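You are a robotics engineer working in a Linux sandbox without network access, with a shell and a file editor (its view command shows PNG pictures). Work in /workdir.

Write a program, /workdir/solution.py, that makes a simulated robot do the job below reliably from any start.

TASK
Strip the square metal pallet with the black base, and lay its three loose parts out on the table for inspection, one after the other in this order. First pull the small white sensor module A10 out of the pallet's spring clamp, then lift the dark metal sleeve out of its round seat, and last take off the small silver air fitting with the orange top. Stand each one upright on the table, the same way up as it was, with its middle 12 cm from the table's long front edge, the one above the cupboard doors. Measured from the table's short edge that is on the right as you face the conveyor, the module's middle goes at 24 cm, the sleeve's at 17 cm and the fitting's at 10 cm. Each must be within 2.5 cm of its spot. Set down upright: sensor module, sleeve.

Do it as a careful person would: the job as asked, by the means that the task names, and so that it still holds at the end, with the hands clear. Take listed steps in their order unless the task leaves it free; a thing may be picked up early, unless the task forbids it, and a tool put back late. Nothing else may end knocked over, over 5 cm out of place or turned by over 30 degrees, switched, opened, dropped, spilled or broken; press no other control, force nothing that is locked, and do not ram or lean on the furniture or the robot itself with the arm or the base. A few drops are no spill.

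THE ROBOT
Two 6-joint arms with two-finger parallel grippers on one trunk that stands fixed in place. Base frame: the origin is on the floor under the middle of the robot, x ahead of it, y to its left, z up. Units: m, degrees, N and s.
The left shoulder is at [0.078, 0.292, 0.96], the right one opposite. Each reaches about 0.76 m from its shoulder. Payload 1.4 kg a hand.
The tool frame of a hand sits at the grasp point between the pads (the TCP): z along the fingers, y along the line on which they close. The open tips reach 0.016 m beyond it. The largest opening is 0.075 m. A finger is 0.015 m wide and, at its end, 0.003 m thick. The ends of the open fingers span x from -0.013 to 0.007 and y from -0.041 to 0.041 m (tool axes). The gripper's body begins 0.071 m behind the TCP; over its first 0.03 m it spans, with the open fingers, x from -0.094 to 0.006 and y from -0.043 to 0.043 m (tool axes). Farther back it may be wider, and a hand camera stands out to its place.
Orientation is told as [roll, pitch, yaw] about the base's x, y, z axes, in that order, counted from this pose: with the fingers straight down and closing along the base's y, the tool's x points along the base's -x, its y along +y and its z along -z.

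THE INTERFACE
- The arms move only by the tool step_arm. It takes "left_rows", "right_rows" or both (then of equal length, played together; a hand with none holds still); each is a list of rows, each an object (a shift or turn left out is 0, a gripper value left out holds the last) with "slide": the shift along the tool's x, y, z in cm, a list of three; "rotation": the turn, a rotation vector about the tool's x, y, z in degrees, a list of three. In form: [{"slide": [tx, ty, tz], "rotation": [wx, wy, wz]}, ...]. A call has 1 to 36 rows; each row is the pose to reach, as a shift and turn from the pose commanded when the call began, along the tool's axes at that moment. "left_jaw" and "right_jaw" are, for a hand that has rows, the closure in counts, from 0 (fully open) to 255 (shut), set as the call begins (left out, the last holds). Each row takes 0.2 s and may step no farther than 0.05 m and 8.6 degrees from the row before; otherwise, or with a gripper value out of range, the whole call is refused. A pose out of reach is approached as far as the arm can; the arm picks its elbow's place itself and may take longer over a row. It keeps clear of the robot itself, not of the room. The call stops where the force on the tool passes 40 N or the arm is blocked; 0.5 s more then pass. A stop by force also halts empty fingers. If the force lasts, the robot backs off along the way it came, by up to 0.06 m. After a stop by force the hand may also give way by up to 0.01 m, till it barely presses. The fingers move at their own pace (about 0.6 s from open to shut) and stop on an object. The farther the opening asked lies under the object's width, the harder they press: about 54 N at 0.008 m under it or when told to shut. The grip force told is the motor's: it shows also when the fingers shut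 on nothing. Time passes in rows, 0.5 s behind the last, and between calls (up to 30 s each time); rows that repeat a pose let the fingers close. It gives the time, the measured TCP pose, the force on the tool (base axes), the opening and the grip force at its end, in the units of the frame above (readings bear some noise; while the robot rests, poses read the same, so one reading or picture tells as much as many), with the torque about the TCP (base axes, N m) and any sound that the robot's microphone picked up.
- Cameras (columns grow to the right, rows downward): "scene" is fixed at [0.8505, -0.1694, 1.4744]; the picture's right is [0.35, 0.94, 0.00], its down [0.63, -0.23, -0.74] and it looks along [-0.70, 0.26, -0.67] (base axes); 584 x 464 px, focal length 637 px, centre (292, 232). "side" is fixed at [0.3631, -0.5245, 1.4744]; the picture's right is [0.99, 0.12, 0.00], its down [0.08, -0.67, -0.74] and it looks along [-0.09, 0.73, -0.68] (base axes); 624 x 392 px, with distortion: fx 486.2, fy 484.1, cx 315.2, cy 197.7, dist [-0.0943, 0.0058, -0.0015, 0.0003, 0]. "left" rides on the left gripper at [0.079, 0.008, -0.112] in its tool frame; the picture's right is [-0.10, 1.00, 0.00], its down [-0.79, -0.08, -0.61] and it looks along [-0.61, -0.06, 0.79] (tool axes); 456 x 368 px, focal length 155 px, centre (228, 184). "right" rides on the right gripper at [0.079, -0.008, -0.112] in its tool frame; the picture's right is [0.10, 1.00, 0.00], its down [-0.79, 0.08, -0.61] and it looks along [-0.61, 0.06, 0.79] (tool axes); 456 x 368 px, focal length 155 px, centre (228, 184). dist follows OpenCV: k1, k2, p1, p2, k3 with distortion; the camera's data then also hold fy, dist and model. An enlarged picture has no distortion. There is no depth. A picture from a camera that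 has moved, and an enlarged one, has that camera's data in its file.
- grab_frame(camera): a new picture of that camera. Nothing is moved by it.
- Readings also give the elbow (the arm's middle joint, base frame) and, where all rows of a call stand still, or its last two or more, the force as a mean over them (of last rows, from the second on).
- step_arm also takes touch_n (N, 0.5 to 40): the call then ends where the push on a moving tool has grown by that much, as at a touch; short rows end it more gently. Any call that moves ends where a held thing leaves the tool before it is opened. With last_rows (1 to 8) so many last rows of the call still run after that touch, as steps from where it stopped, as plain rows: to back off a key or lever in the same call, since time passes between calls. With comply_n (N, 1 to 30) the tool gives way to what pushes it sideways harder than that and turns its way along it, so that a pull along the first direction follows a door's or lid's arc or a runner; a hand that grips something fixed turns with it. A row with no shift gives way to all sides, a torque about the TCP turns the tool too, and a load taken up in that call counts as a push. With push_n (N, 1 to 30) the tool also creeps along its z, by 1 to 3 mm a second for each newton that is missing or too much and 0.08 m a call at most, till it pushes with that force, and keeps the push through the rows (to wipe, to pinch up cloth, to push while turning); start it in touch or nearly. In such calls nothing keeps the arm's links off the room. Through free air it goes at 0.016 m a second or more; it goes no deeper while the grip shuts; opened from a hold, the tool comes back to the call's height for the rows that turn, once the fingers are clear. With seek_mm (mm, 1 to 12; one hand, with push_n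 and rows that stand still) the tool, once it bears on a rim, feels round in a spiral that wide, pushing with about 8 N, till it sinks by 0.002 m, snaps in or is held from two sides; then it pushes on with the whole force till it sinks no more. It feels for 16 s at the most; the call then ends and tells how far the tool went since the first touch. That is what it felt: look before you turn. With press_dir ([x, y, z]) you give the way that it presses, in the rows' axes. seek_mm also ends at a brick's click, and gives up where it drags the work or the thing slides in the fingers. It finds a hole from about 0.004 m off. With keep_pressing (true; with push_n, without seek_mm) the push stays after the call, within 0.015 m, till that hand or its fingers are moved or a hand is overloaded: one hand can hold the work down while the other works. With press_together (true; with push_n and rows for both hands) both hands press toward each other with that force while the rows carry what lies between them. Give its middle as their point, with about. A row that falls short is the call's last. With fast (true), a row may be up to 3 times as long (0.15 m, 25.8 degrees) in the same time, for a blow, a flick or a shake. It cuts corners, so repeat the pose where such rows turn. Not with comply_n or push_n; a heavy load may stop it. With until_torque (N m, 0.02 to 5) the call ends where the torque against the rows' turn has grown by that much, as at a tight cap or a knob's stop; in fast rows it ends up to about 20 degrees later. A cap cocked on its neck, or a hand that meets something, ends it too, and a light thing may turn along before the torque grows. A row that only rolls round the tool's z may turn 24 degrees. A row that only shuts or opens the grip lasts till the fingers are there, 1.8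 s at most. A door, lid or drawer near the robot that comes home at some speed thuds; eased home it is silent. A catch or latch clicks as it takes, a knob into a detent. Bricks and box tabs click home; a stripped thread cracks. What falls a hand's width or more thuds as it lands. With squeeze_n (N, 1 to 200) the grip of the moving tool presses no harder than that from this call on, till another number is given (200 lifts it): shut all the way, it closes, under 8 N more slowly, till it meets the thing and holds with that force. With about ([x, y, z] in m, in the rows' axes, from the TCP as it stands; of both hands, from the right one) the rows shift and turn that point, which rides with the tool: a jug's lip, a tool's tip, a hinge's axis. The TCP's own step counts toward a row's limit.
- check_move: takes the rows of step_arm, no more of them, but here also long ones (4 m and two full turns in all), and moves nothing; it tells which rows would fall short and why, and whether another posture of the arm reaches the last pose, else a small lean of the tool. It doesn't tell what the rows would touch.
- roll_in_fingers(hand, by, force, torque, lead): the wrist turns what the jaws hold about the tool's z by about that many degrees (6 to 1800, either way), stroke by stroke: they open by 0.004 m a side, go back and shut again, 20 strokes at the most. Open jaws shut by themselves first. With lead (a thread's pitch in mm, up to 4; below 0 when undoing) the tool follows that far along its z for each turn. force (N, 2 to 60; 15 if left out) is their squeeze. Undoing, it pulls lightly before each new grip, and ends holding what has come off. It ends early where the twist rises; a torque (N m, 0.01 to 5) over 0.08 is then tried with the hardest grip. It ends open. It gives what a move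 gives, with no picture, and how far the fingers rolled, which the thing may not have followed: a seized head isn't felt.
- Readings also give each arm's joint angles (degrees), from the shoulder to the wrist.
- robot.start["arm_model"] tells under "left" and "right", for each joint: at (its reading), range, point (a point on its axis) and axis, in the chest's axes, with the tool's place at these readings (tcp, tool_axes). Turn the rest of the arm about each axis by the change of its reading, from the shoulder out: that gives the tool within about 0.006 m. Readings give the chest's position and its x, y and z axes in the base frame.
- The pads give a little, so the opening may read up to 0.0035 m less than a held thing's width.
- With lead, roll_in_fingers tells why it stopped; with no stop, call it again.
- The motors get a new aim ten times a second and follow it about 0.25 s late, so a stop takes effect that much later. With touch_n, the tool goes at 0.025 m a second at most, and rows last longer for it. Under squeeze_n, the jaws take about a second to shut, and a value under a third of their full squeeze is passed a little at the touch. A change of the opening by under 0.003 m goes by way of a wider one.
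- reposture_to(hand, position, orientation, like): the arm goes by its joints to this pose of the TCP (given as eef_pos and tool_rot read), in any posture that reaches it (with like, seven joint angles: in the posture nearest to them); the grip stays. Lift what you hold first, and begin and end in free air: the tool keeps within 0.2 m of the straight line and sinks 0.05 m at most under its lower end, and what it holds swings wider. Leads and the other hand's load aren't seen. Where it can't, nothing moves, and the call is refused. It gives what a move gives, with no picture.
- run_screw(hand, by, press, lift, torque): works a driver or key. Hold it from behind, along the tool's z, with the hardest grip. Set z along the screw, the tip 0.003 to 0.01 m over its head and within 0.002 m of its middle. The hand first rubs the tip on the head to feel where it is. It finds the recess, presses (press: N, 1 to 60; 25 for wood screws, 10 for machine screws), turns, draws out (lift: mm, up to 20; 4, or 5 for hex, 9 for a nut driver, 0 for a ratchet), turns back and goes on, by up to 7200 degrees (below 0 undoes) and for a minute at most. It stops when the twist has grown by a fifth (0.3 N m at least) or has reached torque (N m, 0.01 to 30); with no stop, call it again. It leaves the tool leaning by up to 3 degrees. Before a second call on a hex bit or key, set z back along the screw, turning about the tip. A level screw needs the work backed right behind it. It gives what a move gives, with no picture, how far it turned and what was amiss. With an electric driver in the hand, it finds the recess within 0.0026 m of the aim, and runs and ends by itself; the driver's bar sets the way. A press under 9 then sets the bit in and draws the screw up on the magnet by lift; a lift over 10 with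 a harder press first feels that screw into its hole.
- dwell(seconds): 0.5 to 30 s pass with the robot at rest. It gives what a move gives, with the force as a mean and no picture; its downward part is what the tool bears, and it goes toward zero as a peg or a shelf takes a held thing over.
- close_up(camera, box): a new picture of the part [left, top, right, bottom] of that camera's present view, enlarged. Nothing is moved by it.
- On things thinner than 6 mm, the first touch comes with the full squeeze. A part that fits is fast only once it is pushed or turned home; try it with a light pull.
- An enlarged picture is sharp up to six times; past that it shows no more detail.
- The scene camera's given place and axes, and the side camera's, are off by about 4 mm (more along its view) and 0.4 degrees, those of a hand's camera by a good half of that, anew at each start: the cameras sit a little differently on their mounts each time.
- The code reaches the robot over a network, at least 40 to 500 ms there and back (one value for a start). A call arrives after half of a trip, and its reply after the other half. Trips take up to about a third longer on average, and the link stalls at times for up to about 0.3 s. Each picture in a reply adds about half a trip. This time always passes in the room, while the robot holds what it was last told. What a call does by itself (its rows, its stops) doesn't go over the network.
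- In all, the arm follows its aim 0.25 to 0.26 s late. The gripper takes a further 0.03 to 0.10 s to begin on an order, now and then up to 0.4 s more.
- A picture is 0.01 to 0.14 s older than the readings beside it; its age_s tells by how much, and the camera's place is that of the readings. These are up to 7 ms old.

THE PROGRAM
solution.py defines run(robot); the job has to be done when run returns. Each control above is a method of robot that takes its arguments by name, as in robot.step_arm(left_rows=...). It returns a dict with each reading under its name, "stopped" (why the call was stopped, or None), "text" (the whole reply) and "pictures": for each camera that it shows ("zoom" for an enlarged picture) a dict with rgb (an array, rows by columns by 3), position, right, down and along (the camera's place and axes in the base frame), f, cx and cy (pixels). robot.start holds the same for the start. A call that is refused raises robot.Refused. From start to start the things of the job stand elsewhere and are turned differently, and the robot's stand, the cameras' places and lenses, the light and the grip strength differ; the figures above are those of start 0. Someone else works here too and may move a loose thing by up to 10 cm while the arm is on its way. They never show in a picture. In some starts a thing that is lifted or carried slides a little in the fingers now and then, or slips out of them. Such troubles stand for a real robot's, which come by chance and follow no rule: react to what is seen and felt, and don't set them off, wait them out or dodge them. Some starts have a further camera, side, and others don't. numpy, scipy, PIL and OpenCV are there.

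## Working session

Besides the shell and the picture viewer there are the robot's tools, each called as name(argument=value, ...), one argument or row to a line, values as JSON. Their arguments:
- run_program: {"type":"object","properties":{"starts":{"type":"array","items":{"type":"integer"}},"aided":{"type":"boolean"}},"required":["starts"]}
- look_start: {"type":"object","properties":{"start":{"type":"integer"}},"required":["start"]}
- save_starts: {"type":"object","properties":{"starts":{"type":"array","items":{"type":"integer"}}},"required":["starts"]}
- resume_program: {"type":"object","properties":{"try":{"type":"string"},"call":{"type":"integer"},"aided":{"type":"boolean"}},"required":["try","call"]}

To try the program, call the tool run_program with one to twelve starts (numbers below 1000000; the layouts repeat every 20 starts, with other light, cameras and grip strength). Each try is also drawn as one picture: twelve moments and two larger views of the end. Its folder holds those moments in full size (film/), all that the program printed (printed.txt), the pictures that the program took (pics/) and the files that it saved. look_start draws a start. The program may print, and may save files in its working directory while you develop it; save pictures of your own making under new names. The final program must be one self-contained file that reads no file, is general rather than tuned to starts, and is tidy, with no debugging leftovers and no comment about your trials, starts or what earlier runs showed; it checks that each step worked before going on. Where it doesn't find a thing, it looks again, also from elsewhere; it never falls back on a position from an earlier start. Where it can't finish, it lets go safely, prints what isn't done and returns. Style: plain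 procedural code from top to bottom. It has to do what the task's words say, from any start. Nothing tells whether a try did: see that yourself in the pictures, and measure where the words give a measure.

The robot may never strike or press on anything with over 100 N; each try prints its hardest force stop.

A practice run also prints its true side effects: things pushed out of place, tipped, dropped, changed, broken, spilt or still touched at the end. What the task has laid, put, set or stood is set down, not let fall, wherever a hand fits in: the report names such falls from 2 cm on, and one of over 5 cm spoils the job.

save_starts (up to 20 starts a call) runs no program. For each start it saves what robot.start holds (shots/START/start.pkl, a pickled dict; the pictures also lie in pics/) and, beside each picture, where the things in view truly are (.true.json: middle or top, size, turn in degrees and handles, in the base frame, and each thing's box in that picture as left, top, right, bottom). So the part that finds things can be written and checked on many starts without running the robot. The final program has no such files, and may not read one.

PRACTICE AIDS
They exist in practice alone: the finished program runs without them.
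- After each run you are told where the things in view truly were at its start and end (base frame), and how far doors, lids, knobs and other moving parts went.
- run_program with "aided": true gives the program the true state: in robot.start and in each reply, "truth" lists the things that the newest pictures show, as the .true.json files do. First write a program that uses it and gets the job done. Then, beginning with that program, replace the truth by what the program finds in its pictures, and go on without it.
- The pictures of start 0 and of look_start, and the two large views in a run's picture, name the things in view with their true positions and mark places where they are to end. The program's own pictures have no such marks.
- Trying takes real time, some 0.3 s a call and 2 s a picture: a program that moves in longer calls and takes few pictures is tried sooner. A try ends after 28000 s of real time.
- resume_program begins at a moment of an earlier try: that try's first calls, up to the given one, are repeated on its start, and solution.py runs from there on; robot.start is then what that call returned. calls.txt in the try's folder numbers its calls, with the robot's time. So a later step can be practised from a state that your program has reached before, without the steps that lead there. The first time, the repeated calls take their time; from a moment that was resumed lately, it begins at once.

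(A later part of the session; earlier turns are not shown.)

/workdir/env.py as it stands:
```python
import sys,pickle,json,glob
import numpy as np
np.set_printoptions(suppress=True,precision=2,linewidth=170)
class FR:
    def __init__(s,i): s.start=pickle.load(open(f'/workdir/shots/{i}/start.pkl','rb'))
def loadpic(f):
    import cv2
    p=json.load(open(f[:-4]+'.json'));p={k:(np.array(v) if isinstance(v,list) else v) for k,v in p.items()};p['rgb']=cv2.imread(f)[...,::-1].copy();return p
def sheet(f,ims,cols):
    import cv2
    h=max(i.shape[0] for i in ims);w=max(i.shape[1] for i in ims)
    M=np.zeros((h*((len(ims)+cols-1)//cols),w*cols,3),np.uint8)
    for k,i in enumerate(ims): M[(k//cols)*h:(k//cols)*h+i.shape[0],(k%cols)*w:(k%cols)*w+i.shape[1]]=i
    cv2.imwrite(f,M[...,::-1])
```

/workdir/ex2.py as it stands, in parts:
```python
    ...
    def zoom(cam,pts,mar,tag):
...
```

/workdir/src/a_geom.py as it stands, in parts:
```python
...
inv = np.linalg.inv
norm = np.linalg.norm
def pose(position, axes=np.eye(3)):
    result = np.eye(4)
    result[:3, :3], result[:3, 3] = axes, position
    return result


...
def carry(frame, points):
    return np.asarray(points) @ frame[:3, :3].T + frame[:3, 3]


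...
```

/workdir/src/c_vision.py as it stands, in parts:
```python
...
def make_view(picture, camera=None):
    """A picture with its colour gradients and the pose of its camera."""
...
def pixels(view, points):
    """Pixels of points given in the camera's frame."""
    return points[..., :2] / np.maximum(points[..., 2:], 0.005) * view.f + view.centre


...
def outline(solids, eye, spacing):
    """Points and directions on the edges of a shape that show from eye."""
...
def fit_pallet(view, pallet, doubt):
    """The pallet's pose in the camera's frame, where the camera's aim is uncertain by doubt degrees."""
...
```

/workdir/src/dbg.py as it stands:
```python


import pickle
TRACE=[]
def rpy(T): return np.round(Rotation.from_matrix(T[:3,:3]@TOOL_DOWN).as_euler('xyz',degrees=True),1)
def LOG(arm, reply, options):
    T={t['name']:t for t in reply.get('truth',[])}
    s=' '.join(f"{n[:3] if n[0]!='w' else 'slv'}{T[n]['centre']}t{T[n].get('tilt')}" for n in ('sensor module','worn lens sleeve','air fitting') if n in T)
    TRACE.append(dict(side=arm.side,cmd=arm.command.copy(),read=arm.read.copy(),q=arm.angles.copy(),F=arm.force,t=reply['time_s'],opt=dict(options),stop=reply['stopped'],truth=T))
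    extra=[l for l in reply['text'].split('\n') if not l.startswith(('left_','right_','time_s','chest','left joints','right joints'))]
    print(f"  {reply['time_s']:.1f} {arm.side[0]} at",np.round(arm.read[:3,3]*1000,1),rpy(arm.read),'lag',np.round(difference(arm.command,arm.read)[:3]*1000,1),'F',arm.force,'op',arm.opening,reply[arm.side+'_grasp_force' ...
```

View /workdir/start0/pics/000_scene.png

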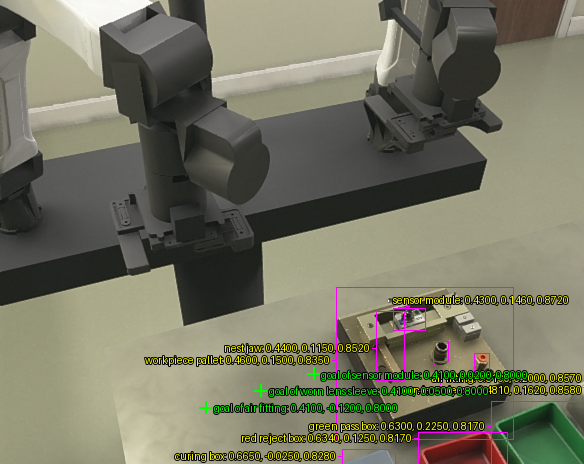

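```bash
cd /workdir; ls runs/004_start1 runs/004_start1/pics shots/0 shots/0/pics; cat runs/004_start1/printed.txt | cut -c1-260 | head -150
```

```text
runs/004_start1:
calls.txt
film
film.png
pics
printed.txt
solution.py
trace.pkl

runs/004_start1/pics:
000_left.json
000_left.png
000_right.json
000_right.png
000_scene.json
000_scene.png
000_side.json
000_side.png
004_zoom.json
004_zoom.png
006_zoom.json
006_zoom.png
008_zoom.json
008_zoom.png
014_zoom.json
014_zoom.png
026_zoom.json
026_zoom.png
028_zoom.json
028_zoom.png
032_zoom.json
032_zoom.png
034_zoom.json
034_zoom.png
048_zoom.json
048_zoom.png
053_zoom.json
053_zoom.png
058_zoom.json
058_zoom.png
061_zoom.json
061_zoom.png
064_zoom.json
064_zoom.png
067_zoom.json
067_zoom.png
070_zoom.json
070_zoom.png
085_zoom.json
085_zoom.png
090_zoom.json
090_zoom.png
099_zoom.json
099_zoom.png
103_zoom.json
103_zoom.png
106_zoom.json
106_zoom.png
109_zoom.json
109_zoom.png
112_zoom.json
112_zoom.png
126_zoom.json
126_zoom.png
131_zoom.json
131_zoom.png

shots/0:
pics
start.pkl

shots/0/pics:
000_left.json
000_left.png
000_left.true.json
000_right.json
000_right.png
000_right.true.json
000_scene.json
000_scene.png
000_scene.true.json
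000_side.json
000_side.png
000_side.true.json
  2.8 r at [ 248.1 -399.4  999. ] [-0.6 -0.1 -0.5] lag [ 1.9 -0.6  1. ] F [-3.1  1.3 -3. ] op 0.0749 0.0 sen[0.62, 0.673, 0.819]t0 slv[0.481, 0.112, 0.858]t0 air[0.51, 0.15, 0.857]t0  
  5.4 l at [355.7 250.6 969.2] [-0.2 -9.5  0.1] lag [ 4.3 -0.6  0.8] F [-2.7  1.2 -1.6] op 0.0749 0.0 sen[0.43, 0.096, 0.872]t0 slv[0.481, 0.112, 0.858]t0 air[0.51, 0.15, 0.857]t0  
mount 0.701733371995069 [ 0.8  0.  -3.7 -0.4 -2.5  0.3]
  8.0 l at [458.5 100.8 952.7] [ -0.5 -12.4   0.2] lag [ 1.5 -0.8 -2.7] F [-6.2  4.2 -2.6] op 0.0749 0.1 sen[0.43, 0.096, 0.872]t0 slv[0.481, 0.112, 0.858]t0 air[0.51, 0.15, 0.857]t0  
sight 0.64 change [ 0.1  4.1 -1.4 -0.8  2.2 -2.3] err [-1.   1.6 -2.4  2.2 -2.2 -3. ]
== mod
  10.1 l at [422.4  92.7 922.5] [  0.7 -13.6   2.1] lag [0.1 0.3 3.2] F [ 3.8 -2.2  0.4] op 0.0479 0.0 sen[0.43, 0.096, 0.872]t0 slv[0.481, 0.112, 0.858]t0 air[0.51, 0.15, 0.857]t0  
sight 0.64 change [-1.6  1.  -1.3  0.1 -0.   0.1] err [-1.   1.2 -1.5  1.7 -2.1 -2.9]
  11.8 l at [424.7  90.8 909.3] [  0.1 -14.4   2.3] lag [-0.6  1.2 -2.2] F [ 2.1 -0.6  1. ] op 0.0479 0.0 sen[0.43, 0.096, 0.872]t0 slv[0.481, 0.112, 0.858]t0 air[0.51, 0.15, 0.857]t0  
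  12.6 l at [423.   92.6 905.3] [  0.3 -14.1   2.3] lag [ 0.5  0.6 -0.5] F [ 3.1 -2.3  1.6] op 0.0479 0.0 sen[0.43, 0.096, 0.872]t0 slv[0.481, 0.112, 0.858]t0 air[0.51, 0.15, 0.857]t0  
  13.4 l at [422.9  92.5 905.4] [  0.6 -14.2   1.9] lag [1.8 0.1 1.2] F [-3.2  1.5 -0.5] op 0.0479 0.1 sen[0.43, 0.096, 0.872]t0 slv[0.481, 0.112, 0.858]t0 air[0.51, 0.15, 0.857]t0  
  14.2 l at [424.   92.2 907.3] [  0.4 -14.3   2. ] lag [ 1.9 -0.   0.9] F [-8.7  4.8 -2.6] op 0.0479 0.0 sen[0.43, 0.096, 0.872]t0 slv[0.481, 0.112, 0.858]t0 air[0.51, 0.15, 0.857]t0  
sight 0.63 change [-0.3 -0.4  0.7  0.1 -0.   0. ] err [-0.9  1.2 -1.6  1.9 -2.  -2.8]
  16.3 l at [426.7  91.6 892.7] [ -0.  -15.    2.2] lag [-0.5  0.9 -6.3] F [-0.3  0.9  2.6] op 0.0479 0.1 sen[0.43, 0.096, 0.872]t0 slv[0.481, 0.112, 0.858]t0 air[0.51, 0.15, 0.857]t0  
  17.1 l at [424.6  92.7 880.4] [  0.2 -14.4   2.1] lag [-0.8  0.7 -5.3] F [ 1.1 -0.7  1.6] op 0.0479 0.0 sen[0.43, 0.096, 0.872]t0 slv[0.481, 0.112, 0.858]t0 air[0.51, 0.15, 0.857]t0  
  17.9 l at [422.1  93.  878.8] [  0.7 -13.9   1.9] lag [ 1.4  0.2 -2.6] F [-4.9  2.4  0.1] op 0.0479 0.0 sen[0.43, 0.096, 0.872]t0 slv[0.481, 0.112, 0.858]t0 air[0.51, 0.15, 0.857]t0  
  18.7 l at [424.1  92.1 880.8] [  0.5 -14.1   2. ] lag [ 1.6  0.6 -1.9] F [-0.3  1.1  0. ] op 0.0479 0.1 sen[0.43, 0.096, 0.872]t0 slv[0.481, 0.112, 0.858]t0 air[0.51, 0.15, 0.857]t0  
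  19.5 l at [425.8  92.2 880.1] [  0.2 -14.5   2.2] lag [ 0.2  0.9 -0.5] F [ 5.6 -3.2  0.6] op 0.0479 0.2 sen[0.43, 0.096, 0.872]t0 slv[0.481, 0.112, 0.858]t0 air[0.51, 0.15, 0.857]t0  
  20.3 l at [423.4  93.6 879.7] [  0.6 -13.8   2.1] lag [ 1.1 -0.2  1.3] F [-2.5  0.7 -1.4] op 0.0479 0.1 sen[0.43, 0.096, 0.872]t0 slv[0.481, 0.112, 0.858]t0 air[0.51, 0.15, 0.857]t0  
  21.1 l at [423.3  93.3 879.9] [  0.6 -13.8   2.1] lag [ 2.1 -1.   2.8] F [-1.8  1.8 -1.6] op 0.0479 0.0 sen[0.43, 0.096, 0.872]t0 slv[0.481, 0.112, 0.858]t0 air[0.51, 0.15, 0.857]t0  
  21.9 l at [425.4  92.1 880.4] [  0.2 -14.3   2.2] lag [ 1.  -0.6  3.9] F [ 5.1 -2.9 -0.2] op 0.0479 0.1 sen[0.43, 0.096, 0.872]t0 slv[0.481, 0.112, 0.858]t0 air[0.51, 0.15, 0.857]t0  
  22.7 l at [425.1  92.6 880.7] [  0.2 -14.3   2.2] lag [ 0.2 -0.6  4.7] F [ 4.5 -2.7  0.7] op 0.0479 0.1 sen[0.43, 0.096, 0.872]t0 slv[0.481, 0.112, 0.858]t0 air[0.51, 0.15, 0.857]t0  
sight 0.6 change [-0.6 -0.1 -0.5 -0.   0.1 -0.3] err [-0.9  1.2 -1.5  1.8 -2.1 -3. ]
grasp miss [-0.2 -0.   1.3  0.1 -0.1  0.2]
  25.3 l at [424.7  92.5 880.6] [  0.3 -14.3   2. ] lag [ 0.6 -0.5  4.8] F [0.2 0.3 0.1] op 0.0437 28.8 sen[0.43, 0.096, 0.872]t0 slv[0.481, 0.112, 0.858]t0 air[0.51, 0.15, 0.857]t0  
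  26.8 l at [423.3  92.9 884.9] [  0.7 -14.    1.7] lag [ 2.  -0.9 20.5] F [-2.1  1.4  0.5] op 0.0331 26.1 sen[0.43, 0.097, 0.872]t1 slv[0.481, 0.112, 0.858]t0 air[0.51, 0.15, 0.857]t0 stopped in row 4 (left hand): the held thing left the tool; the commanded p
  28.4 l at [424.3  93.7 923.8] [  0.9 -13.5   2.1] lag [ 0.7 -1.2  8.1] F [ 5.2 -2.7 -0.8] op 0.0331 25.8 sen[0.43, 0.097, 0.91]t1 slv[0.481, 0.112, 0.858]t0 air[0.51, 0.15, 0.857]t0  
  31.6 l at [405.7 -33.8 849.8] [  0.1 -14.8 -12.4] lag [-1.6  0.4 -7. ] F [ 3.2 -3.6  1.7] op 0.0331 26.2 sen[0.414, -0.029, 0.835]t1 slv[0.481, 0.112, 0.858]t0 air[0.51, 0.15, 0.857]t0  
  32.6 l at [406.  -33.3 846.1] [  0.1 -14.8 -12.4] lag [-1.9 -0.1 -6.3] F [ 2.1 -2.   1.6] op 0.0331 26.1 sen[0.414, -0.029, 0.831]t1 slv[0.481, 0.112, 0.858]t0 air[0.51, 0.15, 0.857]t0  
  33.4 l at [406.2 -34.1 844. ] [  0.  -14.9 -12.4] lag [-2.1  0.7 -7.2] F [ 0.6 -0.1  1.4] op 0.0331 26.0 sen[0.415, -0.029, 0.829]t1 slv[0.481, 0.112, 0.858]t0 air[0.51, 0.15, 0.857]t0  
  34.2 l at [406.9 -33.7 841.6] [  0.  -14.9 -12.3] lag [-2.8  0.3 -7.8] F [ 1.4 -2.4  2.1] op 0.0331 26.2 sen[0.415, -0.029, 0.827]t1 slv[0.481, 0.112, 0.858]t0 air[0.51, 0.15, 0.857]t0  
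  35.0 l at [406.2 -33.7 838.3] [  0.  -14.9 -12.4] lag [-2.1  0.3 -7.5] F [-0.3 -0.1  1.7] op 0.0331 25.8 sen[0.414, -0.029, 0.824]t1 slv[0.481, 0.112, 0.858]t0 air[0.51, 0.15, 0.857]t0  
  35.8 l at [406.4 -34.2 835.5] [  0.  -14.9 -12.4] lag [-2.3  0.8 -7.7] F [-0.2 -0.5  1.7] op 0.0331 26.3 sen[0.415, -0.029, 0.821]t1 slv[0.481, 0.112, 0.858]t0 air[0.51, 0.15, 0.857]t0  
  36.6 l at [406.8 -34.4 832.7] [  0.  -14.9 -12.4] lag [-2.7  1.  -7.9] F [-2.2  2.4  1.4] op 0.0331 26.2 sen[0.415, -0.029, 0.818]t1 slv[0.481, 0.112, 0.858]t0 air[0.51, 0.15, 0.857]t0  
  37.4 l at [407.1 -34.6 829.5] [  0.  -14.9 -12.4] lag [-3.   1.2 -7.7] F [-0.9  0.5  1.2] op 0.0331 26.0 sen[0.415, -0.03, 0.815]t1 slv[0.481, 0.112, 0.858]t0 air[0.51, 0.15, 0.857]t0  
  38.2 l at [406.9 -34.6 828.6] [  0.  -15.  -12.4] lag [-2.8  1.2 -9.8] F [ 2.7 -2.3  3.7] op 0.0331 26.2 sen[0.415, -0.03, 0.814]t1 slv[0.481, 0.112, 0.858]t0 air[0.51, 0.15, 0.857]t0  
  39.0 l at [407.3 -34.2 828.4] [  0.  -15.  -12.4] lag [ -3.2   0.8 -12.6] F [ 3.  -3.4  4.9] op 0.0331 26.4 sen[0.415, -0.03, 0.814]t1 slv[0.481, 0.112, 0.858]t0 air[0.51, 0.15, 0.857]t0  
down miss [-3.2  0.8 -5.5  0.4  0.6 -0.5]
  39.8 l at [407.3 -34.3 828.8] [  0.  -15.  -12.4] lag [-3.2  0.9 -9. ] F [ 2.1 -0.7  3.7] op 0.0331 26.1 sen[0.415, -0.03, 0.814]t1 slv[0.481, 0.112, 0.858]t0 air[0.51, 0.15, 0.857]t0  
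  41.9 l at [407.4 -34.4 829.2] [  0.  -15.  -12.4] lag [-3.3  1.  -9.4] F [ 0.3  0.3 -0.3] op 0.0448 0.0 sen[0.415, -0.03, 0.814]t0 slv[0.481, 0.112, 0.858]t0 air[0.51, 0.15, 0.857]t0  
  44.1 l at [403.8 -30.7 860.4] [  0.9 -13.7 -12.8] lag [ 0.3 -2.7  9.4] F [-0.8  0.2 -2.3] op 0.0448 0.1 sen[0.415, -0.03, 0.814]t0 slv[0.481, 0.112, 0.858]t0 air[0.51, 0.15, 0.857]t0  
  45.3 l at [387.1 -14.3 906.4] [  0.2 -14.7 -12.7] lag [-3.   0.9  3.4] F [ 3.  -3.4  0.8] op 0.0448 0.1 sen[0.415, -0.03, 0.814]t0 slv[0.481, 0.112, 0.858]t0 air[0.51, 0.15, 0.857]t0  
== slv
  47.5 l at [474.  112.2 915.1] [  0.7 -30.7 -22.2] lag [ 0.6 -0.8  4.3] F [ 7.3 -3.8  1.6] op 0.035 0.0 sen[0.415, -0.03, 0.814]t0 slv[0.481, 0.112, 0.858]t0 air[0.51, 0.15, 0.857]t0  
sight 0.57 change [-1.1 -0.7 -0.1  0.1 -0.2 -0.3] err [-0.7  1.  -1.1  1.6 -1.9 -3.1]
  49.3 l at [475.6 112.1 904.2] [  0.2 -31.8 -21.9] lag [ 0.1  0.  -4.6] F [ 0.5 -1.   1.4] op 0.035 0.1 sen[0.415, -0.03, 0.814]t0 slv[0.481, 0.112, 0.858]t0 air[0.51, 0.15, 0.857]t0  
  50.1 l at [476.7 111.8 901.2] [  0.2 -32.  -21.9] lag [-0.9  0.4 -6.3] F [ 1.7 -2.3  2.2] op 0.035 0.1 sen[0.415, -0.03, 0.814]t0 slv[0.481, 0.112, 0.858]t0 air[0.51, 0.15, 0.857]t0  
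  50.9 l at [475.4 111.3 898.5] [  0.2 -31.5 -22.3] lag [-0.5  1.2 -5.2] F [-2.   1.   1.4] op 0.035 0.2 sen[0.415, -0.03, 0.814]t0 slv[0.481, 0.112, 0.858]t0 air[0.51, 0.15, 0.857]t0  
sight 0.59 change [ 0.3  0.7  1.1 -0.   0.2  0.2] err [-0.8  1.  -1.5  2.1 -2.  -3. ]
  53.0 l at [475.8 112.3 878.8] [  0.1 -31.3 -22.1] lag [-1.   0.4 -6.4] F [-0.1  0.1  2.2] op 0.035 0.1 sen[0.415, -0.03, 0.814]t0 slv[0.481, 0.112, 0.858]t0 air[0.51, 0.15, 0.857]t0  
  53.8 l at [475.8 111.5 873.7] [ -0.3 -31.6 -22.2] lag [-1.5  0.5 -6.5] F [-0.3  0.2  1.8] op 0.035 0.0 sen[0.415, -0.03, 0.814]t0 slv[0.481, 0.112, 0.858]t0 air[0.51, 0.15, 0.857]t0  
sight 0.59 change [-0.1  0.1  0.1  0.  -0.1  0. ] err [-0.8  1.  -1.4  2.1 -1.9 -3. ]
grasp miss [-0.4 -0.1 -0.2  0.3 -0.2  0.1]
  56.9 l at [475.3 111.7 871.7] [ -0.3 -31.8 -22.2] lag [-1.   0.3 -4.5] F [-1.6  0.3  1.8] op 0.0137 26.3 sen[0.415, -0.03, 0.814]t0 slv[0.481, 0.112, 0.859]t0 air[0.51, 0.15, 0.857]t0  
  58.9 l at [472.1 112.8 878. ] [ -0.2 -30.2 -22.3] lag [ 2.2 -0.8  9.2] F [-0.6  0.9 -2.9] op 0.0137 26.9 sen[0.415, -0.03, 0.814]t0 slv[0.477, 0.114, 0.864]t2 air[0.51, 0.15, 0.857]t0  
  60.3 l at [474.2 112.  914.6] [ -0.2 -30.4 -22.3] lag [ 1.4 -0.7  8.6] F [ 0.2  1.1 -2.6] op 0.0137 26.7 sen[0.415, -0.03, 0.814]t0 slv[0.48, 0.113, 0.9]t2 air[0.51, 0.15, 0.857]t0  
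  64.5 l at [ 405.4 -100.1  854. ] [ -0.7 -32.2 -42. ] lag [-1.2  0.4 -8.1] F [-0.5 -0.1  1.6] op 0.0137 26.4 sen[0.415, -0.03, 0.814]t0 slv[0.413, -0.098, 0.837]t0 air[0.51, 0.15, 0.857]t0  
  65.5 l at [ 405.4 -100.1  851.6] [ -0.7 -32.3 -42. ] lag [-1.2  0.4 -8.7] F [ 0.2 -0.4  2.6] op 0.0137 27.0 sen[0.415, -0.03, 0.814]t0 slv[0.413, -0.098, 0.835]t0 air[0.51, 0.15, 0.857]t0  
  66.3 l at [ 405.4 -100.6  848. ] [ -0.7 -32.3 -42. ] lag [-1.2  0.9 -8.1] F [ 0.  -0.3  1.9] op 0.0137 26.7 sen[0.415, -0.03, 0.814]t0 slv[0.413, -0.098, 0.831]t0 air[0.51, 0.15, 0.857]t0  
  67.1 l at [ 405.5 -100.7  844.7] [ -0.7 -32.3 -42. ] lag [-1.3  1.  -7.8] F [0.1 0.2 2.2] op 0.0137 26.7 sen[0.415, -0.03, 0.814]t0 slv[0.413, -0.098, 0.828]t0 air[0.51, 0.15, 0.857]t0  
  68.0 l at [ 405.6 -100.9  842.1] [ -0.7 -32.3 -42. ] lag [-1.4  1.2 -8.2] F [ 0.4 -0.2  1.7] op 0.0137 26.6 sen[0.415, -0.03, 0.814]t0 slv[0.413, -0.098, 0.826]t0 air[0.51, 0.15, 0.857]t0  
  68.8 l at [ 405.  -100.2  839.3] [ -0.7 -32.3 -42. ] lag [-0.8  0.5 -8.4] F [-0.3  1.8  1.6] op 0.0137 26.8 sen[0.415, -0.03, 0.814]t0 slv[0.413, -0.098, 0.823]t0 air[0.51, 0.15, 0.857]t0  
  69.6 l at [ 405.3 -100.8  836.5] [ -0.7 -32.3 -42. ] lag [-1.1  1.1 -8.6] F [0.6 0.6 1.9] op 0.0137 27.2 sen[0.415, -0.03, 0.814]t0 slv[0.413, -0.098, 0.82]t0 air[0.51, 0.15, 0.857]t0  
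  70.4 l at [405.3 -99.9 831.9] [ -0.7 -32.2 -42. ] lag [-1.1  0.2 -7. ] F [-2.1  2.9  1.7] op 0.0137 27.2 sen[0.415, -0.03, 0.814]t0 slv[0.413, -0.098, 0.815]t0 air[0.51, 0.15, 0.857]t0  
  71.2 l at [ 405.3 -100.7  830.4] [ -0.7 -32.3 -42. ] lag [-1.1  1.  -8.5] F [ 0.3 -0.6  1.2] op 0.0137 26.3 sen[0.415, -0.03, 0.814]t0 slv[0.413, -0.098, 0.814]t0 air[0.51, 0.15, 0.857]t0  
  72.0 l at [ 405.1 -101.   828.1] [ -0.7 -32.4 -42. ] lag [-0.9  1.3 -9.2] F [0.5 0.7 2.1] op 0.0137 26.4 sen[0.415, -0.03, 0.814]t0 slv[0.413, -0.098, 0.812]t0 air[0.51, 0.15, 0.857]t0  
  72.8 l at [ 405.8 -101.6  827.9] [ -0.8 -32.7 -42. ] lag [ -1.6   1.9 -12. ] F [0.2 0.5 3.2] op 0.0137 26.4 sen[0.415, -0.03, 0.814]t0 slv[0.414, -0.099, 0.812]t1 air[0.51, 0.15, 0.857]t0  
down miss [-1.6  1.9 -1.8  0.7  0.4  0.1]
  73.6 l at [ 406.1 -101.4  828.2] [ -0.8 -32.7 -42. ] lag [-1.9  1.7 -8.3] F [0.1 0.6 1.3] op 0.0137 26.7 sen[0.415, -0.03, 0.814]t0 slv[0.414, -0.099, 0.812]t1 air[0.51, 0.15, 0.857]t0  
  75.2 l at [ 406.1 -100.5  826.3] [ -0.8 -32.7 -41.9] lag [-1.9  0.8 -6.4] F [ 0.4 -0.5  1.4] op 0.0258 0.0 sen[0.415, -0.03, 0.814]t0 slv[0.414, -0.099, 0.811]t0 air[0.51, 0.15, 0.857]t0  
  77.4 l at [403.2 -97.5 859.3] [ -0.5 -30.9 -42.1] lag [ 1.  -2.2 10.6] F [ 0.2  1.3 -1.5] op 0.0258 0.1 sen[0.415, -0.03, 0.814]t0 slv[0.414, -0.099, 0.811]t0 air[0.51, 0.15, 0.857]t0  
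  78.6 l at [387.4 -80.6 906.7] [ -0.8 -32.1 -42.1] lag [-3.2  0.9  3.2] F [ 3.  -3.5 -0.7] op 0.0258 0.0 sen[0.415, -0.03, 0.814]t0 slv[0.414, -0.099, 0.811]t0 air[0.51, 0.15, 0.857]t0  
== fit
  81.4 l at [501.3 151.8 910.9] [ -0.  -35.2 -26.9] lag [ 3.5 -1.8  5.9] F [-0.3  0.2 -1.3] op 0.035 0.0 sen[0.415, -0.03, 0.814]t0 slv[0.414, -0.099, 0.811]t0 air[0.51, 0.15, 0.857]t0  
sight 0.6 change [ 0.3 -0.9 -1.1 -0.2 -0.2  0.2] err [-0.7  0.9 -1.   1.4 -1.9 -2.7]
  83.2 l at [505.5 150.6 906.7] [  0.5 -36.7 -27.4] lag [-0.9  0.3 -8.7] F [-0.4 -0.4  1.2] op 0.035 0.1 sen[0.415, -0.03, 0.814]t0 slv[0.414, -0.099, 0.811]t0 air[0.51, 0.15, 0.857]t0  
  84.0 l at [503.3 151.  895.2] [ -0.1 -35.7 -27.4] lag [ 0.3  0.1 -6. ] F [ 1.  -0.4  2.2] op 0.035 0.2 sen[0.415, -0.03, 0.814]t0 slv[0.414, -0.099, 0.811]t0 air[0.51, 0.15, 0.857]t0  
  84.8 l at [502.5 151.2 894.2] [ -0.  -35.5 -27.5] lag [ 2.4 -0.2 -2.2] F [ 1.  -0.1  0.4] op 0.035 0.0 sen[0.415, -0.03, 0.814]t0 slv[0.414, -0.099, 0.811]t0 air[0.51, 0.15, 0.857]t0  
  85.6 l at [503.1 150.6 895.1] [  0.1 -35.6 -27.5] lag [3.8 0.1 0.7] F [-4.2  1.3 -2.8] op 0.035 0.0 sen[0.415, -0.03, 0.814]t0 slv[0.414, -0.099, 0.811]t0 air[0.51, 0.15, 0.857]t0  
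  86.4 l at [506.6 150.2 898.7] [  0.2 -36.2 -27.6] lag [ 1.8  0.7 -0. ] F [-4.6  0.6 -3.2] op 0.035 0.1 sen[0.415, -0.03, 0.814]t0 slv[0.414, -0.099, 0.811]t0 air[0.51, 0.15, 0.857]t0  
  87.2 l at [506.6 150.5 898.7] [  0.2 -36.2 -27.6] lag [-0.3  1.1 -0.8] F [-0.1 -0.9 -1. ] op 0.035 0.0 sen[0.415, -0.03, 0.814]t0 slv[0.414, -0.099, 0.811]t0 air[0.51, 0.15, 0.857]t0  
  88.0 l at [504.8 151.3 897.2] [  0.2 -35.8 -27.5] lag [-0.5  0.7  0. ] F [-3.6  0.  -0.6] op 0.035 0.0 sen[0.415, -0.03, 0.814]t0 slv[0.414, -0.099, 0.811]t0 air[0.51, 0.15, 0.857]t0  
sight 0.57 change [-0.1 -0.5  0.2 -0.1  0.1 -0.1] err [-0.7  1.  -1.1  1.5 -2.  -2.7]
  90.1 l at [504.3 151.4 882.2] [  0.7 -36.2 -27.8] lag [-0.2  0.6 -5.3] F [-1.7  0.7  2.4] op 0.035 0.1 sen[0.415, -0.03, 0.814]t0 slv[0.414, -0.099, 0.811]t0 air[0.51, 0.15, 0.857]t0  
  90.9 l at [505.4 151.3 874.6] [  0.4 -36.2 -27.6] lag [-1.   0.7 -7. ] F [-0.8 -0.6  1.2] op 0.035 0.2 sen[0.415, -0.03, 0.814]t0 slv[0.414, -0.099, 0.811]t0 air[0.51, 0.15, 0.857]t0  
  91.7 l at [504.7 151.8 872.7] [  0.5 -36.2 -27.6] lag [-1.1  0.2 -6.8] F [ 0.1 -0.8  3.8] op 0.035 0.0 sen[0.415, -0.03, 0.814]t0 slv[0.414, -0.099, 0.811]t0 air[0.51, 0.15, 0.857]t0  
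sight 0.5 change [-0.4 -0.4  1.1  0.3  0.1  0. ] err [-0.5  0.9 -1.4  1.9 -1.7 -2.7]
grasp miss [ 0.3  0.  -0.9 -0.3  0.2 -0.1]
  95.2 l at [503.9 151.6 871.3] [  0.5 -36.  -27.5] lag [-0.3  0.4 -5.4] F [-1.9  0.   1.1] op 0.0122 27.7 sen[0.415, -0.03, 0.814]t0 slv[0.414, -0.099, 0.811]t0 air[0.511, 0.151, 0.857]t1  
  97.1 l at [500.1 153.  876.8] [  0.1 -34.3 -27.3] lag [ 3.5 -1.   9.1] F [-0.1 -0.2 -3.6] op 0.0122 27.3 sen[0.415, -0.03, 0.814]t0 slv[0.414, -0.099, 0.811]t0 air[0.507, 0.152, 0.862]t3  
  98.6 l at [503.  152.4 913.7] [  0.1 -34.9 -27.3] lag [ 2.2 -0.7  7.7] F [-0.4 -0.5 -2.2] op 0.0122 27.5 sen[0.415, -0.03, 0.814]t0 slv[0.414, -0.099, 0.811]t0 air[0.509, 0.151, 0.899]t2  
  103.7 l at [ 406.4 -168.9  856. ] [ -0.3 -37.1 -47. ] lag [-1.9  0.4 -9.9] F [ 0.2 -0.6  2. ] op 0.0122 27.6 sen[0.415, -0.03, 0.814]t0 slv[0.414, -0.099, 0.811]t0 air[0.415, -0.168, 0.837]t1  
  104.7 l at [ 406.8 -167.6  853.1] [ -0.3 -37.  -47. ] lag [ -2.3  -0.9 -10. ] F [-0.3  0.2  3. ] op 0.0122 27.3 sen[0.415, -0.03, 0.814]t0 slv[0.414, -0.099, 0.811]t0 air[0.415, -0.168, 0.834]t1  
  105.5 l at [ 405.7 -168.2  849.6] [ -0.2 -36.9 -47.1] lag [-1.2 -0.3 -9.5] F [-2.2  1.9  2.1] op 0.0122 27.4 sen[0.415, -0.03, 0.814]t0 slv[0.414, -0.099, 0.811]t0 air[0.414, -0.167, 0.831]t1  
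  106.3 l at [ 405.8 -168.8  847.6] [ -0.2 -37.  -47.1] lag [ -1.3   0.3 -10.5] F [0.6 0.1 1.5] op 0.0122 27.8 sen[0.415, -0.03, 0.814]t0 slv[0.414, -0.099, 0.811]t0 air[0.415, -0.167, 0.828]t1  
  107.2 l at [ 406.2 -168.3  844.1] [ -0.2 -37.  -47. ] lag [ -1.7  -0.2 -10. ] F [ 0.7 -0.5  2.2] op 0.0122 27.6 sen[0.415, -0.03, 0.814]t0 slv[0.414, -0.099, 0.811]t0 air[0.415, -0.167, 0.825]t1  
  108.0 l at [ 406.1 -168.7  841.4] [ -0.2 -37.  -47. ] lag [ -1.6   0.2 -10.3] F [0.  0.5 1.8] op 0.0122 27.3 sen[0.415, -0.03, 0.814]t0 slv[0.414, -0.099, 0.811]t0 air[0.415, -0.168, 0.822]t1  
  108.8 l at [ 406.2 -168.9  838.3] [ -0.2 -37.  -47. ] lag [ -1.7   0.4 -10.2] F [ 0.  -0.6  2.1] op 0.0122 27.6 sen[0.415, -0.03, 0.814]t0 slv[0.414, -0.099, 0.811]t0 air[0.415, -0.168, 0.819]t1  
  109.6 l at [ 405.8 -168.6  833.5] [ -0.2 -36.9 -47.1] lag [-1.3  0.1 -8.4] F [ 2.2 -1.5  1.8] op 0.0122 27.4 sen[0.415, -0.03, 0.814]t0 slv[0.414, -0.099, 0.811]t0 air[0.414, -0.167, 0.814]t1  
  110.4 l at [ 406.2 -169.   832.1] [ -0.3 -37.1 -47. ] lag [ -1.7   0.5 -10. ] F [ 1.2 -0.8  2.5] op 0.0122 27.4 sen[0.415, -0.03, 0.814]t0 slv[0.414, -0.099, 0.811]t0 air[0.415, -0.168, 0.813]t1  
  111.2 l at [ 406.5 -169.5  829.4] [ -0.3 -37.1 -47. ] lag [ -2.    1.  -10.3] F [-0.6  1.1  1.5] op 0.0122 27.2 sen[0.415, -0.03, 0.814]t0 slv[0.414, -0.099, 0.811]t0 air[0.415, -0.168, 0.81]t1  
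  112.0 l at [ 407.1 -170.7  829.5] [ -0.3 -37.5 -47. ] lag [ -2.6   2.2 -13.4] F [-0.1  0.5  3. ] op 0.0122 27.3 sen[0.415, -0.03, 0.814]t0 slv[0.414, -0.099, 0.811]t0 air[0.416, -0.169, 0.81]t0  
down miss [-2.7  2.3 -3.2  0.9  0.6 -0. ]
  112.8 l at [ 407.  -170.7  829.6] [ -0.3 -37.5 -47. ] lag [-2.5  2.2 -9.5] F [-4.1  4.1  2. ] op 0.0122 27.6 sen[0.415, -0.03, 0.814]t0 slv[0.414, -0.099, 0.811]t0 air[0.416, -0.169, 0.81]t0  
  114.6 l at [ 407.6 -170.2  829.5] [ -0.4 -37.5 -46.9] lag [-3.1  1.7 -9.4] F [-1.3  0.4  1.1] op 0.0239 0.1 sen[0.415, -0.03, 0.814]t0 slv[0.414, -0.099, 0.811]t0 air[0.416, -0.169, 0.81]t0  
  116.8 l at [ 403.6 -166.   859.1] [  0.  -35.4 -47.3] lag [ 0.9 -2.5 11. ] F [-0.9 -0.2 -1.9] op 0.0239 0.1 sen[0.415, -0.03, 0.814]t0 slv[0.414, -0.099, 0.811]t0 air[0.416, -0.169, 0.81]t0  
  118.0 l at [ 388.5 -149.4  908.5] [ -0.3 -36.6 -47.2] lag [-4.   0.9  1.6] F [ 2.5 -3.8  0.1] op 0.0239 0.0 sen[0.415, -0.03, 0.814]t0 slv[0.414, -0.099, 0.811]t0 air[0.416, -0.169, 0.81]t0  
  120.6 l at [348.7 -70.2 892.6] [-88.3 -71.3  30.7] lag [-52.2 127.3 -72.2] F [-3.3  1.9  9. ] op 0.0749 0.2 sen[0.415, -0.03, 0.814]t0 slv[0.414, -0.099, 0.811]t0 air[0.416, -0.169, 0.81]t0  ['left hand out of reach, approached as far as the arm can: row 10 
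```

```bash
cd /workdir; cat mont.py; P=runs/004_start1/pics; python mont.py v1.png 3 1.3 $P/008_zoom.png $P/014_zoom.png $P/026_zoom.png $P/028_zoom.png $P/032_zoom.png $P/048_zoom.png; cat shots/0/pics/000_scene.true.json
```

```text
import sys
from PIL import Image, ImageDraw
out=sys.argv[1]; cols=int(sys.argv[2]); sc=float(sys.argv[3]); fs=sys.argv[4:]
ims=[Image.open(f).convert('RGB') for f in fs]
w=int(max(i.width for i in ims)*sc);h=int(max(i.height for i in ims)*sc)
M=Image.new('RGB',(w*cols,h*((len(ims)+cols-1)//cols)))
for i,(im,f) in enumerate(zip(ims,fs)):
    im=im.resize((int(im.width*sc),int(im.height*sc)),Image.LANCZOS)
    ImageDraw.Draw(im).text((3,3),'/'.join(f.split('/')[-3:]),fill=(255,255,0))
    M.paste(im,((i%cols)*w,(i//cols)*h))
M.save(out)
{"time_s": 0.0, "things": [{"name": "sensor module", "centre": [0.43, 0.146, 0.872], "size": [0.034, 0.022, 0.027], "yaw": -90.0, "tilt": 0, "foot_top_z": [0.859, 0.886], "box": [393, 308, 425, 330]}, {"name": "machine table front strip", "top": [0.418, 0.9, 0.8], "size": [2.16, 0.24], "yaw": -90.0}, {"name": "worn lens sleeve", "centre": [0.481, 0.162, 0.858], "size": [0.015, 0.014, 0.023], "yaw": -90.0, "tilt": 0, "foot_top_z": [0.847, 0.87], "box": [433, 341, 448, 361]}, {"name": "air fitting", "centre": [0.51, 0.2, 0.857], "size": [0.015, 0.013, 0.021], "yaw": -90.0, "tilt": 0, "foot_top_z": [0.847, 0.868], "box": [474, 353, 489, 371]}, {"name": "nest jaw", "centre": [0.44, 0.115, 0.852], "moves": "slides", "axis": [-1.0, 0.0, 0.0], "now": 0.0004, "shut_open": [0.0, 0.006], "box": [376, 311, 404, 380]}, {"name": "workpiece pallet", "centre": [0.46, 0.15, 0.835], "size": [0.16, 0.16, 0.07], "yaw": -90.0, "tilt": 0, "foot_top_z": [0.8, 0.87], "box": [336, 287, 513, 439]}, {"name": "start button", "centre":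 [0.592, -0.075, 0.853], "handles": [[0.592, -0.075, 0.857]], "moves": "slides", "axis": [0.0, 0.0, -1.0], "now": -0.0, "shut_open": [0.0, 0.003]}, {"name": "timer dial", "centre": [0.594, 0.02, 0.859], "handles": [[0.594, 0.02, 0.865]], "moves": "turns", "axis": [0.0, 0.0, -1.0], "pivot": [0.594, 0.02, 0.85], "now": -60.0, "shut_open": [-60.0, 60.0]}, {"name": "curing box", "centre": [0.665, -0.025, 0.828], "size": [0.15, 0.2, 0.057], "yaw": -90.0, "tilt": 0, "foot_top_z": [0.8, 0.857], "box": [342, 449, 395, 464]}, {"name": "emergency stop button", "centre": [0.61, 0.328, 0.881], "handles": [[0.61, 0.328, 0.883]], "moves": "slides", "axis": [0.0, 0.0, -1.0], "now": 0.0, "shut_open": [0.0, 0.007]}, {"name": "curing box lid", "centre": [0.699, -0.025, 0.884], "handles": [[0.633, -0.025, 0.888]], "moves": "turns", "axis": [0.0, 1.0, 0.0], "pivot": [0.751, 0.9, 0.854], "now": -0.0, "shut_open": [0.0, 105.0]}, {"name": "feed button", "centre": [0.594, 0.395, 0.855], "handles": [[0.594, 0.395, 0.859]], "moves": "slides", "axis": [0.0, 0.0, -1.0], "now": -0.0, "shut_open": [0.0, 0.003]}, {"name": "green pass box", "centre": [0.63, 0.225, 0.817], "size": [0.084, 0.115, 0.034], "yaw": -88.0, "tilt": 0, "foot_top_z": [0.8, 0.834], "box": [491, 401, 584, 464]}, {"name": "red reject box", "centre": [0.634, 0.125, 0.817], "size": [0.084, 0.115, 0.034], "yaw": -93.0, "tilt": 0, "foot_top_z": [0.8, 0.834], "box": [418, 432, 507, 464]}, {"name": "curing box cord", "centre": [0.721, -0.152, 0.823], "corners": [[0.754, -0.15, 0.8], [0.74, -0.1, 0.812], [0.69, -0.165, 0.83], [0.717, -0.17, 0.8]], "top_z": 0.875}, {"name": "return button", "centre": [0.594, 0.448, 0.855], "handles": [[0.594, 0.448, 0.859]], "moves": "slides", "axis": [0.0, 0.0, -1.0], "now": -0.0, "shut_open": [0.0, 0.003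]}]}
```

View /workdir/v1.png

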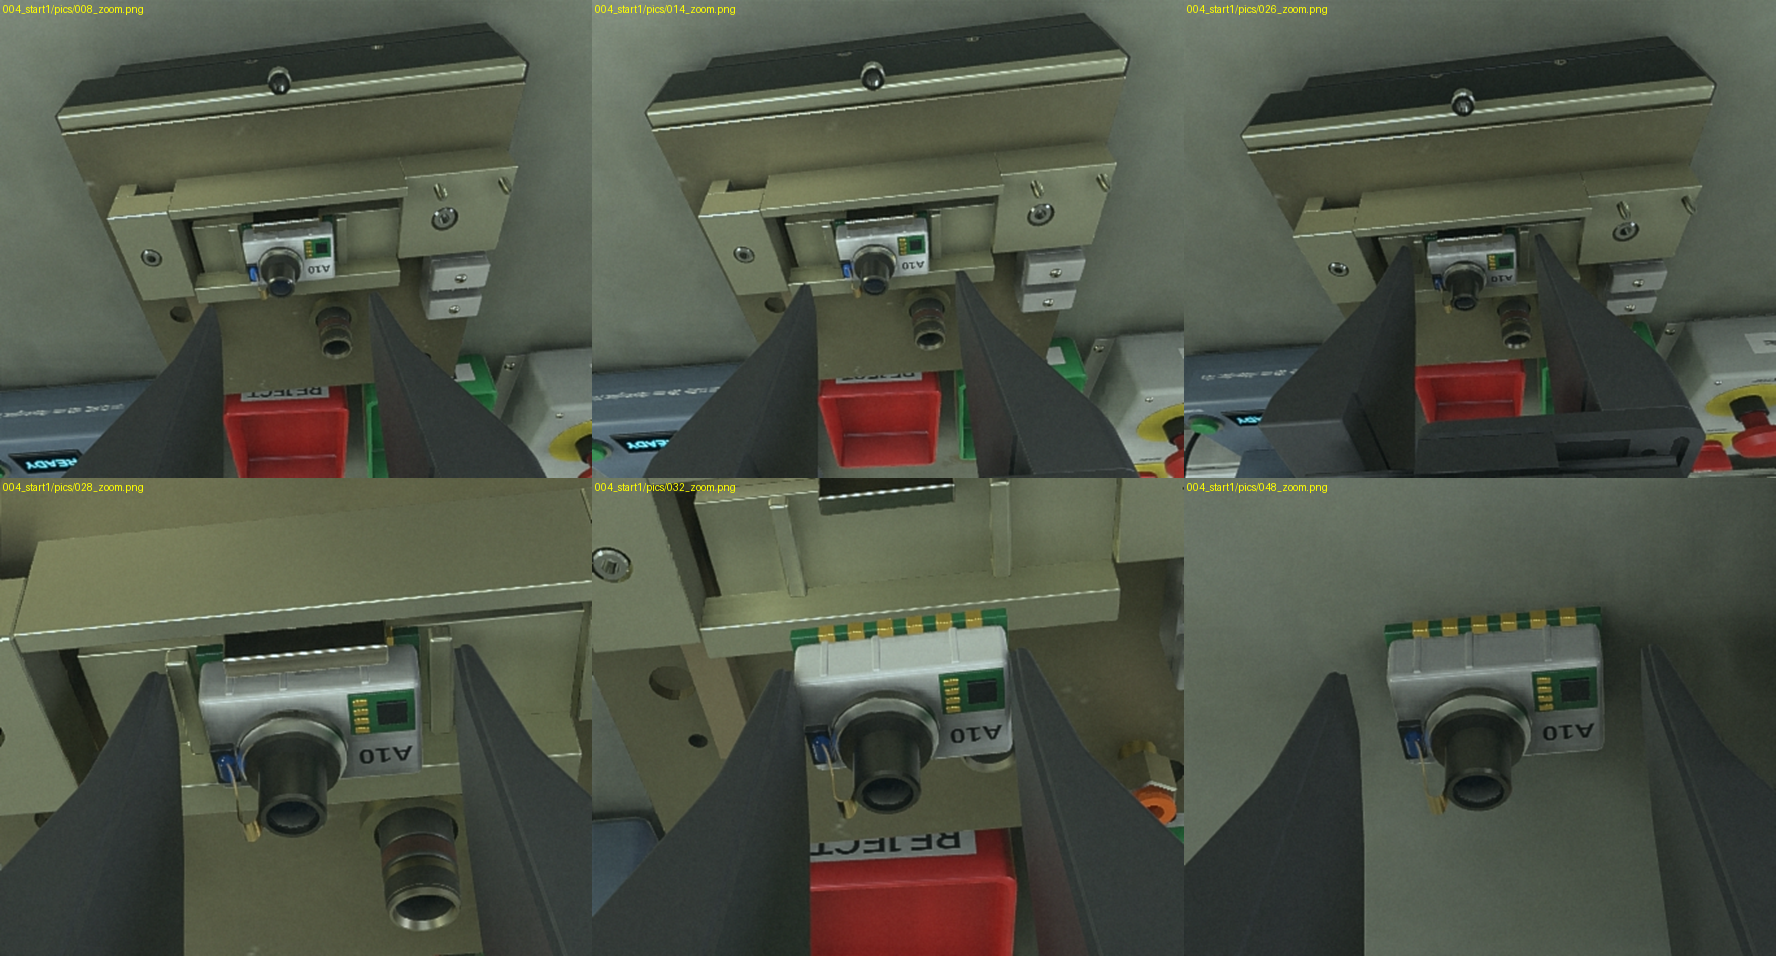

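```bash
cd /workdir; cat > lib.py <<'EOF'
import sys,glob,os,pickle,json
from env import *
for f in sorted(glob.glob('/workdir/src/[a-u]_*.py')): exec(compile(open(f).read(),f,'exec'))
exec(open('/workdir/src/dbg.py').read())
def draw(view,placed,solids,scale=2,crop=None,col=(255,255,0),im=None,sp=0.0007):
    if im is None: im=cv2.resize(view.rgb,None,fx=scale,fy=scale,interpolation=cv2.INTER_CUBIC)
    P,_=outline(solids,inv(placed)[:3,3],sp)
    for x,y in (pixels(view,carry(placed,P))+.5)*scale:
        if 0<=x<im.shape[1] and 0<=y<im.shape[0]: im[int(y),int(x)]=col
    return im
def cropto(view,im,placed,pts,scale,size=None):
    p=(pixels(view,carry(placed,pts))+.5)*scale;lo=np.maximum(p.min(0),0).astype(int);hi=p.max(0).astype(int)
    c=im[lo[1]:hi[1],lo[0]:hi[0]]
    if size and c.size: c=cv2.resize(c,None,fx=size/max(c.shape[:2]),fy=size/max(c.shape[:2]),interpolation=cv2.INTER_CUBIC)
    return c
EOF
cat > m1.py <<'EOF'
from lib import *
out={}
for run,c in (('002_start0',(.46,.15)),('003_start1',(.46,.10)),('003_start3',None),('004_start1',(.46,.10))):
    if c is None:
        c=[t for t in json.load(open('shots/3/pics/000_scene.true.json'))['things'] if t['name']=='workpiece pallet'][0]['centre']
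    for f in sorted(glob.glob(f'runs/{run}/pics/*zoom.png')):
        p=loadpic(f);v=make_view(p)
        try: placed,q=fit_pallet(v,pose([c[0],c[1],.8]),8)
        except Exception as e: q=0;placed=np.eye(4)
        eye=inv(placed)[:3,3]
        if q>.35:
            out[f]=placed;print(f,round(q,2),np.round(eye*1000),'px/mm',round(v.f/norm(eye-[0,0,.06])/1000,1))
pickle.dump(out,open('views.pkl','wb'))
EOF
python m1.py
```

```text
runs/002_start0/pics/001_zoom.png 0.72 [ 400. -319.  678.] px/mm 2.3
runs/002_start0/pics/002_zoom.png 0.58 [ 397. -321.  679.] px/mm 5.3
runs/002_start0/pics/003_zoom.png 0.63 [ 400. -317.  682.] px/mm 5.3
runs/002_start0/pics/008_zoom.png 0.57 [-82.  11. 275.] px/mm 1.5
runs/002_start0/pics/010_zoom.png 0.46 [-118.   13.  244.] px/mm 1.6
runs/002_start0/pics/011_zoom.png 0.44 [-121.   17.  240.] px/mm 3.2
runs/002_start0/pics/014_zoom.png 0.4 [-38.  83. 235.] px/mm 1.8
runs/002_start0/pics/015_zoom.png 0.4 [-38.  72. 232.] px/mm 3.7
runs/002_start0/pics/017_zoom.png 0.61 [-62.  42. 247.] px/mm 1.7
runs/002_start0/pics/020_zoom.png 0.42 [ -91. -675.  669.] px/mm 2.0
runs/003_start1/pics/003_zoom.png 0.73 [272. 310. 869.] px/mm 1.9
runs/003_start1/pics/004_zoom.png 0.69 [ 165. -357.  867.] px/mm 1.5
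runs/003_start1/pics/007_zoom.png 0.63 [-95.  19. 251.] px/mm 1.6
runs/003_start1/pics/008_zoom.png 0.69 [-95.  19. 251.] px/mm 3.3
runs/003_start1/pics/010_zoom.png 0.56 [-106.   18.  235.] px/mm 1.9
runs/003_start1/pics/011_zoom.png 0.58 [-105.   18.  235.] px/mm 3.6
runs/003_start1/pics/013_zoom.png 0.57 [-83.  58. 177.] px/mm 1.4
runs/003_start1/pics/014_zoom.png 0.54 [-83.  56. 178.] px/mm 2.5
runs/003_start1/pics/020_zoom.png 0.64 [-20. 104. 229.] px/mm 1.5
runs/003_start1/pics/021_zoom.png 0.64 [-20. 104. 229.] px/mm 2.8
runs/003_start1/pics/024_zoom.png 0.68 [ 37.  58. 224.] px/mm 1.5
runs/003_start1/pics/025_zoom.png 0.63 [ 37.  59. 223.] px/mm 3.3
runs/003_start1/pics/027_zoom.png 0.65 [ 56.  27. 224.] px/mm 1.5
runs/003_start1/pics/028_zoom.png 0.6 [ 56.  28. 223.] px/mm 3.9
runs/003_start1/pics/030_zoom.png 0.65 [ 56.  27. 224.] px/mm 1.6
runs/003_start1/pics/031_zoom.png 0.59 [ 55.  29. 223.] px/mm 3.9
runs/003_start1/pics/065_zoom.png 0.57 [ 51.  21. 215.] px/mm 3.3
runs/003_start1/pics/066_zoom.png 0.48 [273. 316. 865.] px/mm 3.1
runs/003_start1/pics/067_zoom.png 0.38 [ 157. -364.  866.] px/mm 2.6
runs/003_start1/pics/069_zoom.png 0.58 [ 50.  20. 214.] px/mm 3.3
runs/003_start1/pics/071_zoom.png 0.6 [ 50.  20. 214.] px/mm 3.3
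runs/003_start1/pics/072_zoom.png 0.44 [274. 316. 864.] px/mm 3.1
runs/003_start1/pics/073_zoom.png 0.43 [ 161. -360.  866.] px/mm 2.6
runs/003_start1/pics/076_zoom.png 0.62 [ 50.  20. 214.] px/mm 3.3
runs/003_start3/pics/004_zoom.png 0.71 [494.  11. 566.] px/mm 2.4
runs/003_start3/pics/005_zoom.png 0.71 [  22. -716.  598.] px/mm 1.9
runs/003_start3/pics/007_zoom.png 0.66 [-107.   14.  251.] px/mm 1.6
runs/003_start3/pics/008_zoom.png 0.7 [-106.   14.  251.] px/mm 3.3
runs/003_start3/pics/011_zoom.png 0.6 [-116.   14.  232.] px/mm 1.9
runs/003_start3/pics/012_zoom.png 0.62 [-115.   14.  232.] px/mm 3.5
runs/003_start3/pics/014_zoom.png 0.54 [-92.  51. 177.] px/mm 1.4
runs/003_start3/pics/015_zoom.png 0.59 [-92.  52. 179.] px/mm 2.4
runs/003_start3/pics/017_zoom.png 0.35 [-78.  95. 139.] px/mm 1.8
runs/003_start3/pics/021_zoom.png 0.65 [-30. 101. 229.] px/mm 1.5
runs/003_start3/pics/022_zoom.png 0.65 [-29. 101. 229.] px/mm 2.8
runs/003_start3/pics/024_zoom.png 0.6 [ 29.  58. 230.] px/mm 1.4
runs/003_start3/pics/025_zoom.png 0.64 [ 28.  56. 233.] px/mm 3.2
runs/003_start3/pics/027_zoom.png 0.51 [ 52.  32. 232.] px/mm 1.5
runs/003_start3/pics/028_zoom.png 0.62 [ 46.  32. 235.] px/mm 3.5
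runs/003_start3/pics/031_zoom.png 0.51 [ 52.  32. 232.] px/mm 1.5
runs/003_start3/pics/032_zoom.png 0.63 [ 46.  32. 235.] px/mm 3.5
runs/003_start3/pics/064_zoom.png 0.57 [ 39.  26. 223.] px/mm 3.2
runs/003_start3/pics/065_zoom.png 0.6 [492.  10. 567.] px/mm 3.1
runs/003_start3/pics/069_zoom.png 0.58 [ 40.  25. 223.] px/mm 3.2
runs/003_start3/pics/071_zoom.png 0.6 [ 39.  25. 223.] px/mm 3.2
runs/003_start3/pics/072_zoom.png 0.62 [492.  10. 567.] px/mm 3.1
runs/003_start3/pics/073_zoom.png 0.49 [  22. -713.  597.] px/mm 2.8
runs/003_start3/pics/075_zoom.png 0.64 [ 40.  25. 223.] px/mm 3.2
runs/004_start1/pics/004_zoom.png 0.45 [-197.  166.  268.] px/mm 1.2
runs/004_start1/pics/006_zoom.png 0.63 [-100.   20.  250.] px/mm 1.5
runs/004_start1/pics/008_zoom.png 0.55 [-139.    5.  218.] px/mm 1.8
runs/004_start1/pics/014_zoom.png 0.52 [-138.    4.  202.] px/mm 1.8
runs/004_start1/pics/026_zoom.png 0.44 [-138.    5.  175.] px/mm 1.7
runs/004_start1/pics/032_zoom.png 0.49 [-137.    5.  220.] px/mm 3.6
runs/004_start1/pics/053_zoom.png 0.53 [-98.  75. 172.] px/mm 1.1
runs/004_start1/pics/058_zoom.png 0.54 [-96.  77. 154.] px/mm 1.2
runs/004_start1/pics/061_zoom.png 0.5 [-95.  76. 129.] px/mm 1.3
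runs/004_start1/pics/064_zoom.png 0.5 [-96.  77. 128.] px/mm 5.4
runs/004_start1/pics/067_zoom.png 0.51 [-96.  79. 174.] px/mm 4.5
runs/004_start1/pics/090_zoom.png 0.41 [-66. 127. 155.] px/mm 1.0
runs/004_start1/pics/099_zoom.png 0.41 [-64. 126. 140.] px/mm 1.0
runs/004_start1/pics/103_zoom.png 0.39 [-64. 124. 116.] px/mm 1.2
runs/004_start1/pics/106_zoom.png 0.4 [-66. 119. 115.] px/mm 5.2
runs/004_start1/pics/131_zoom.png 0.48 [-177.  -72.    2.] px/mm 0.8
```

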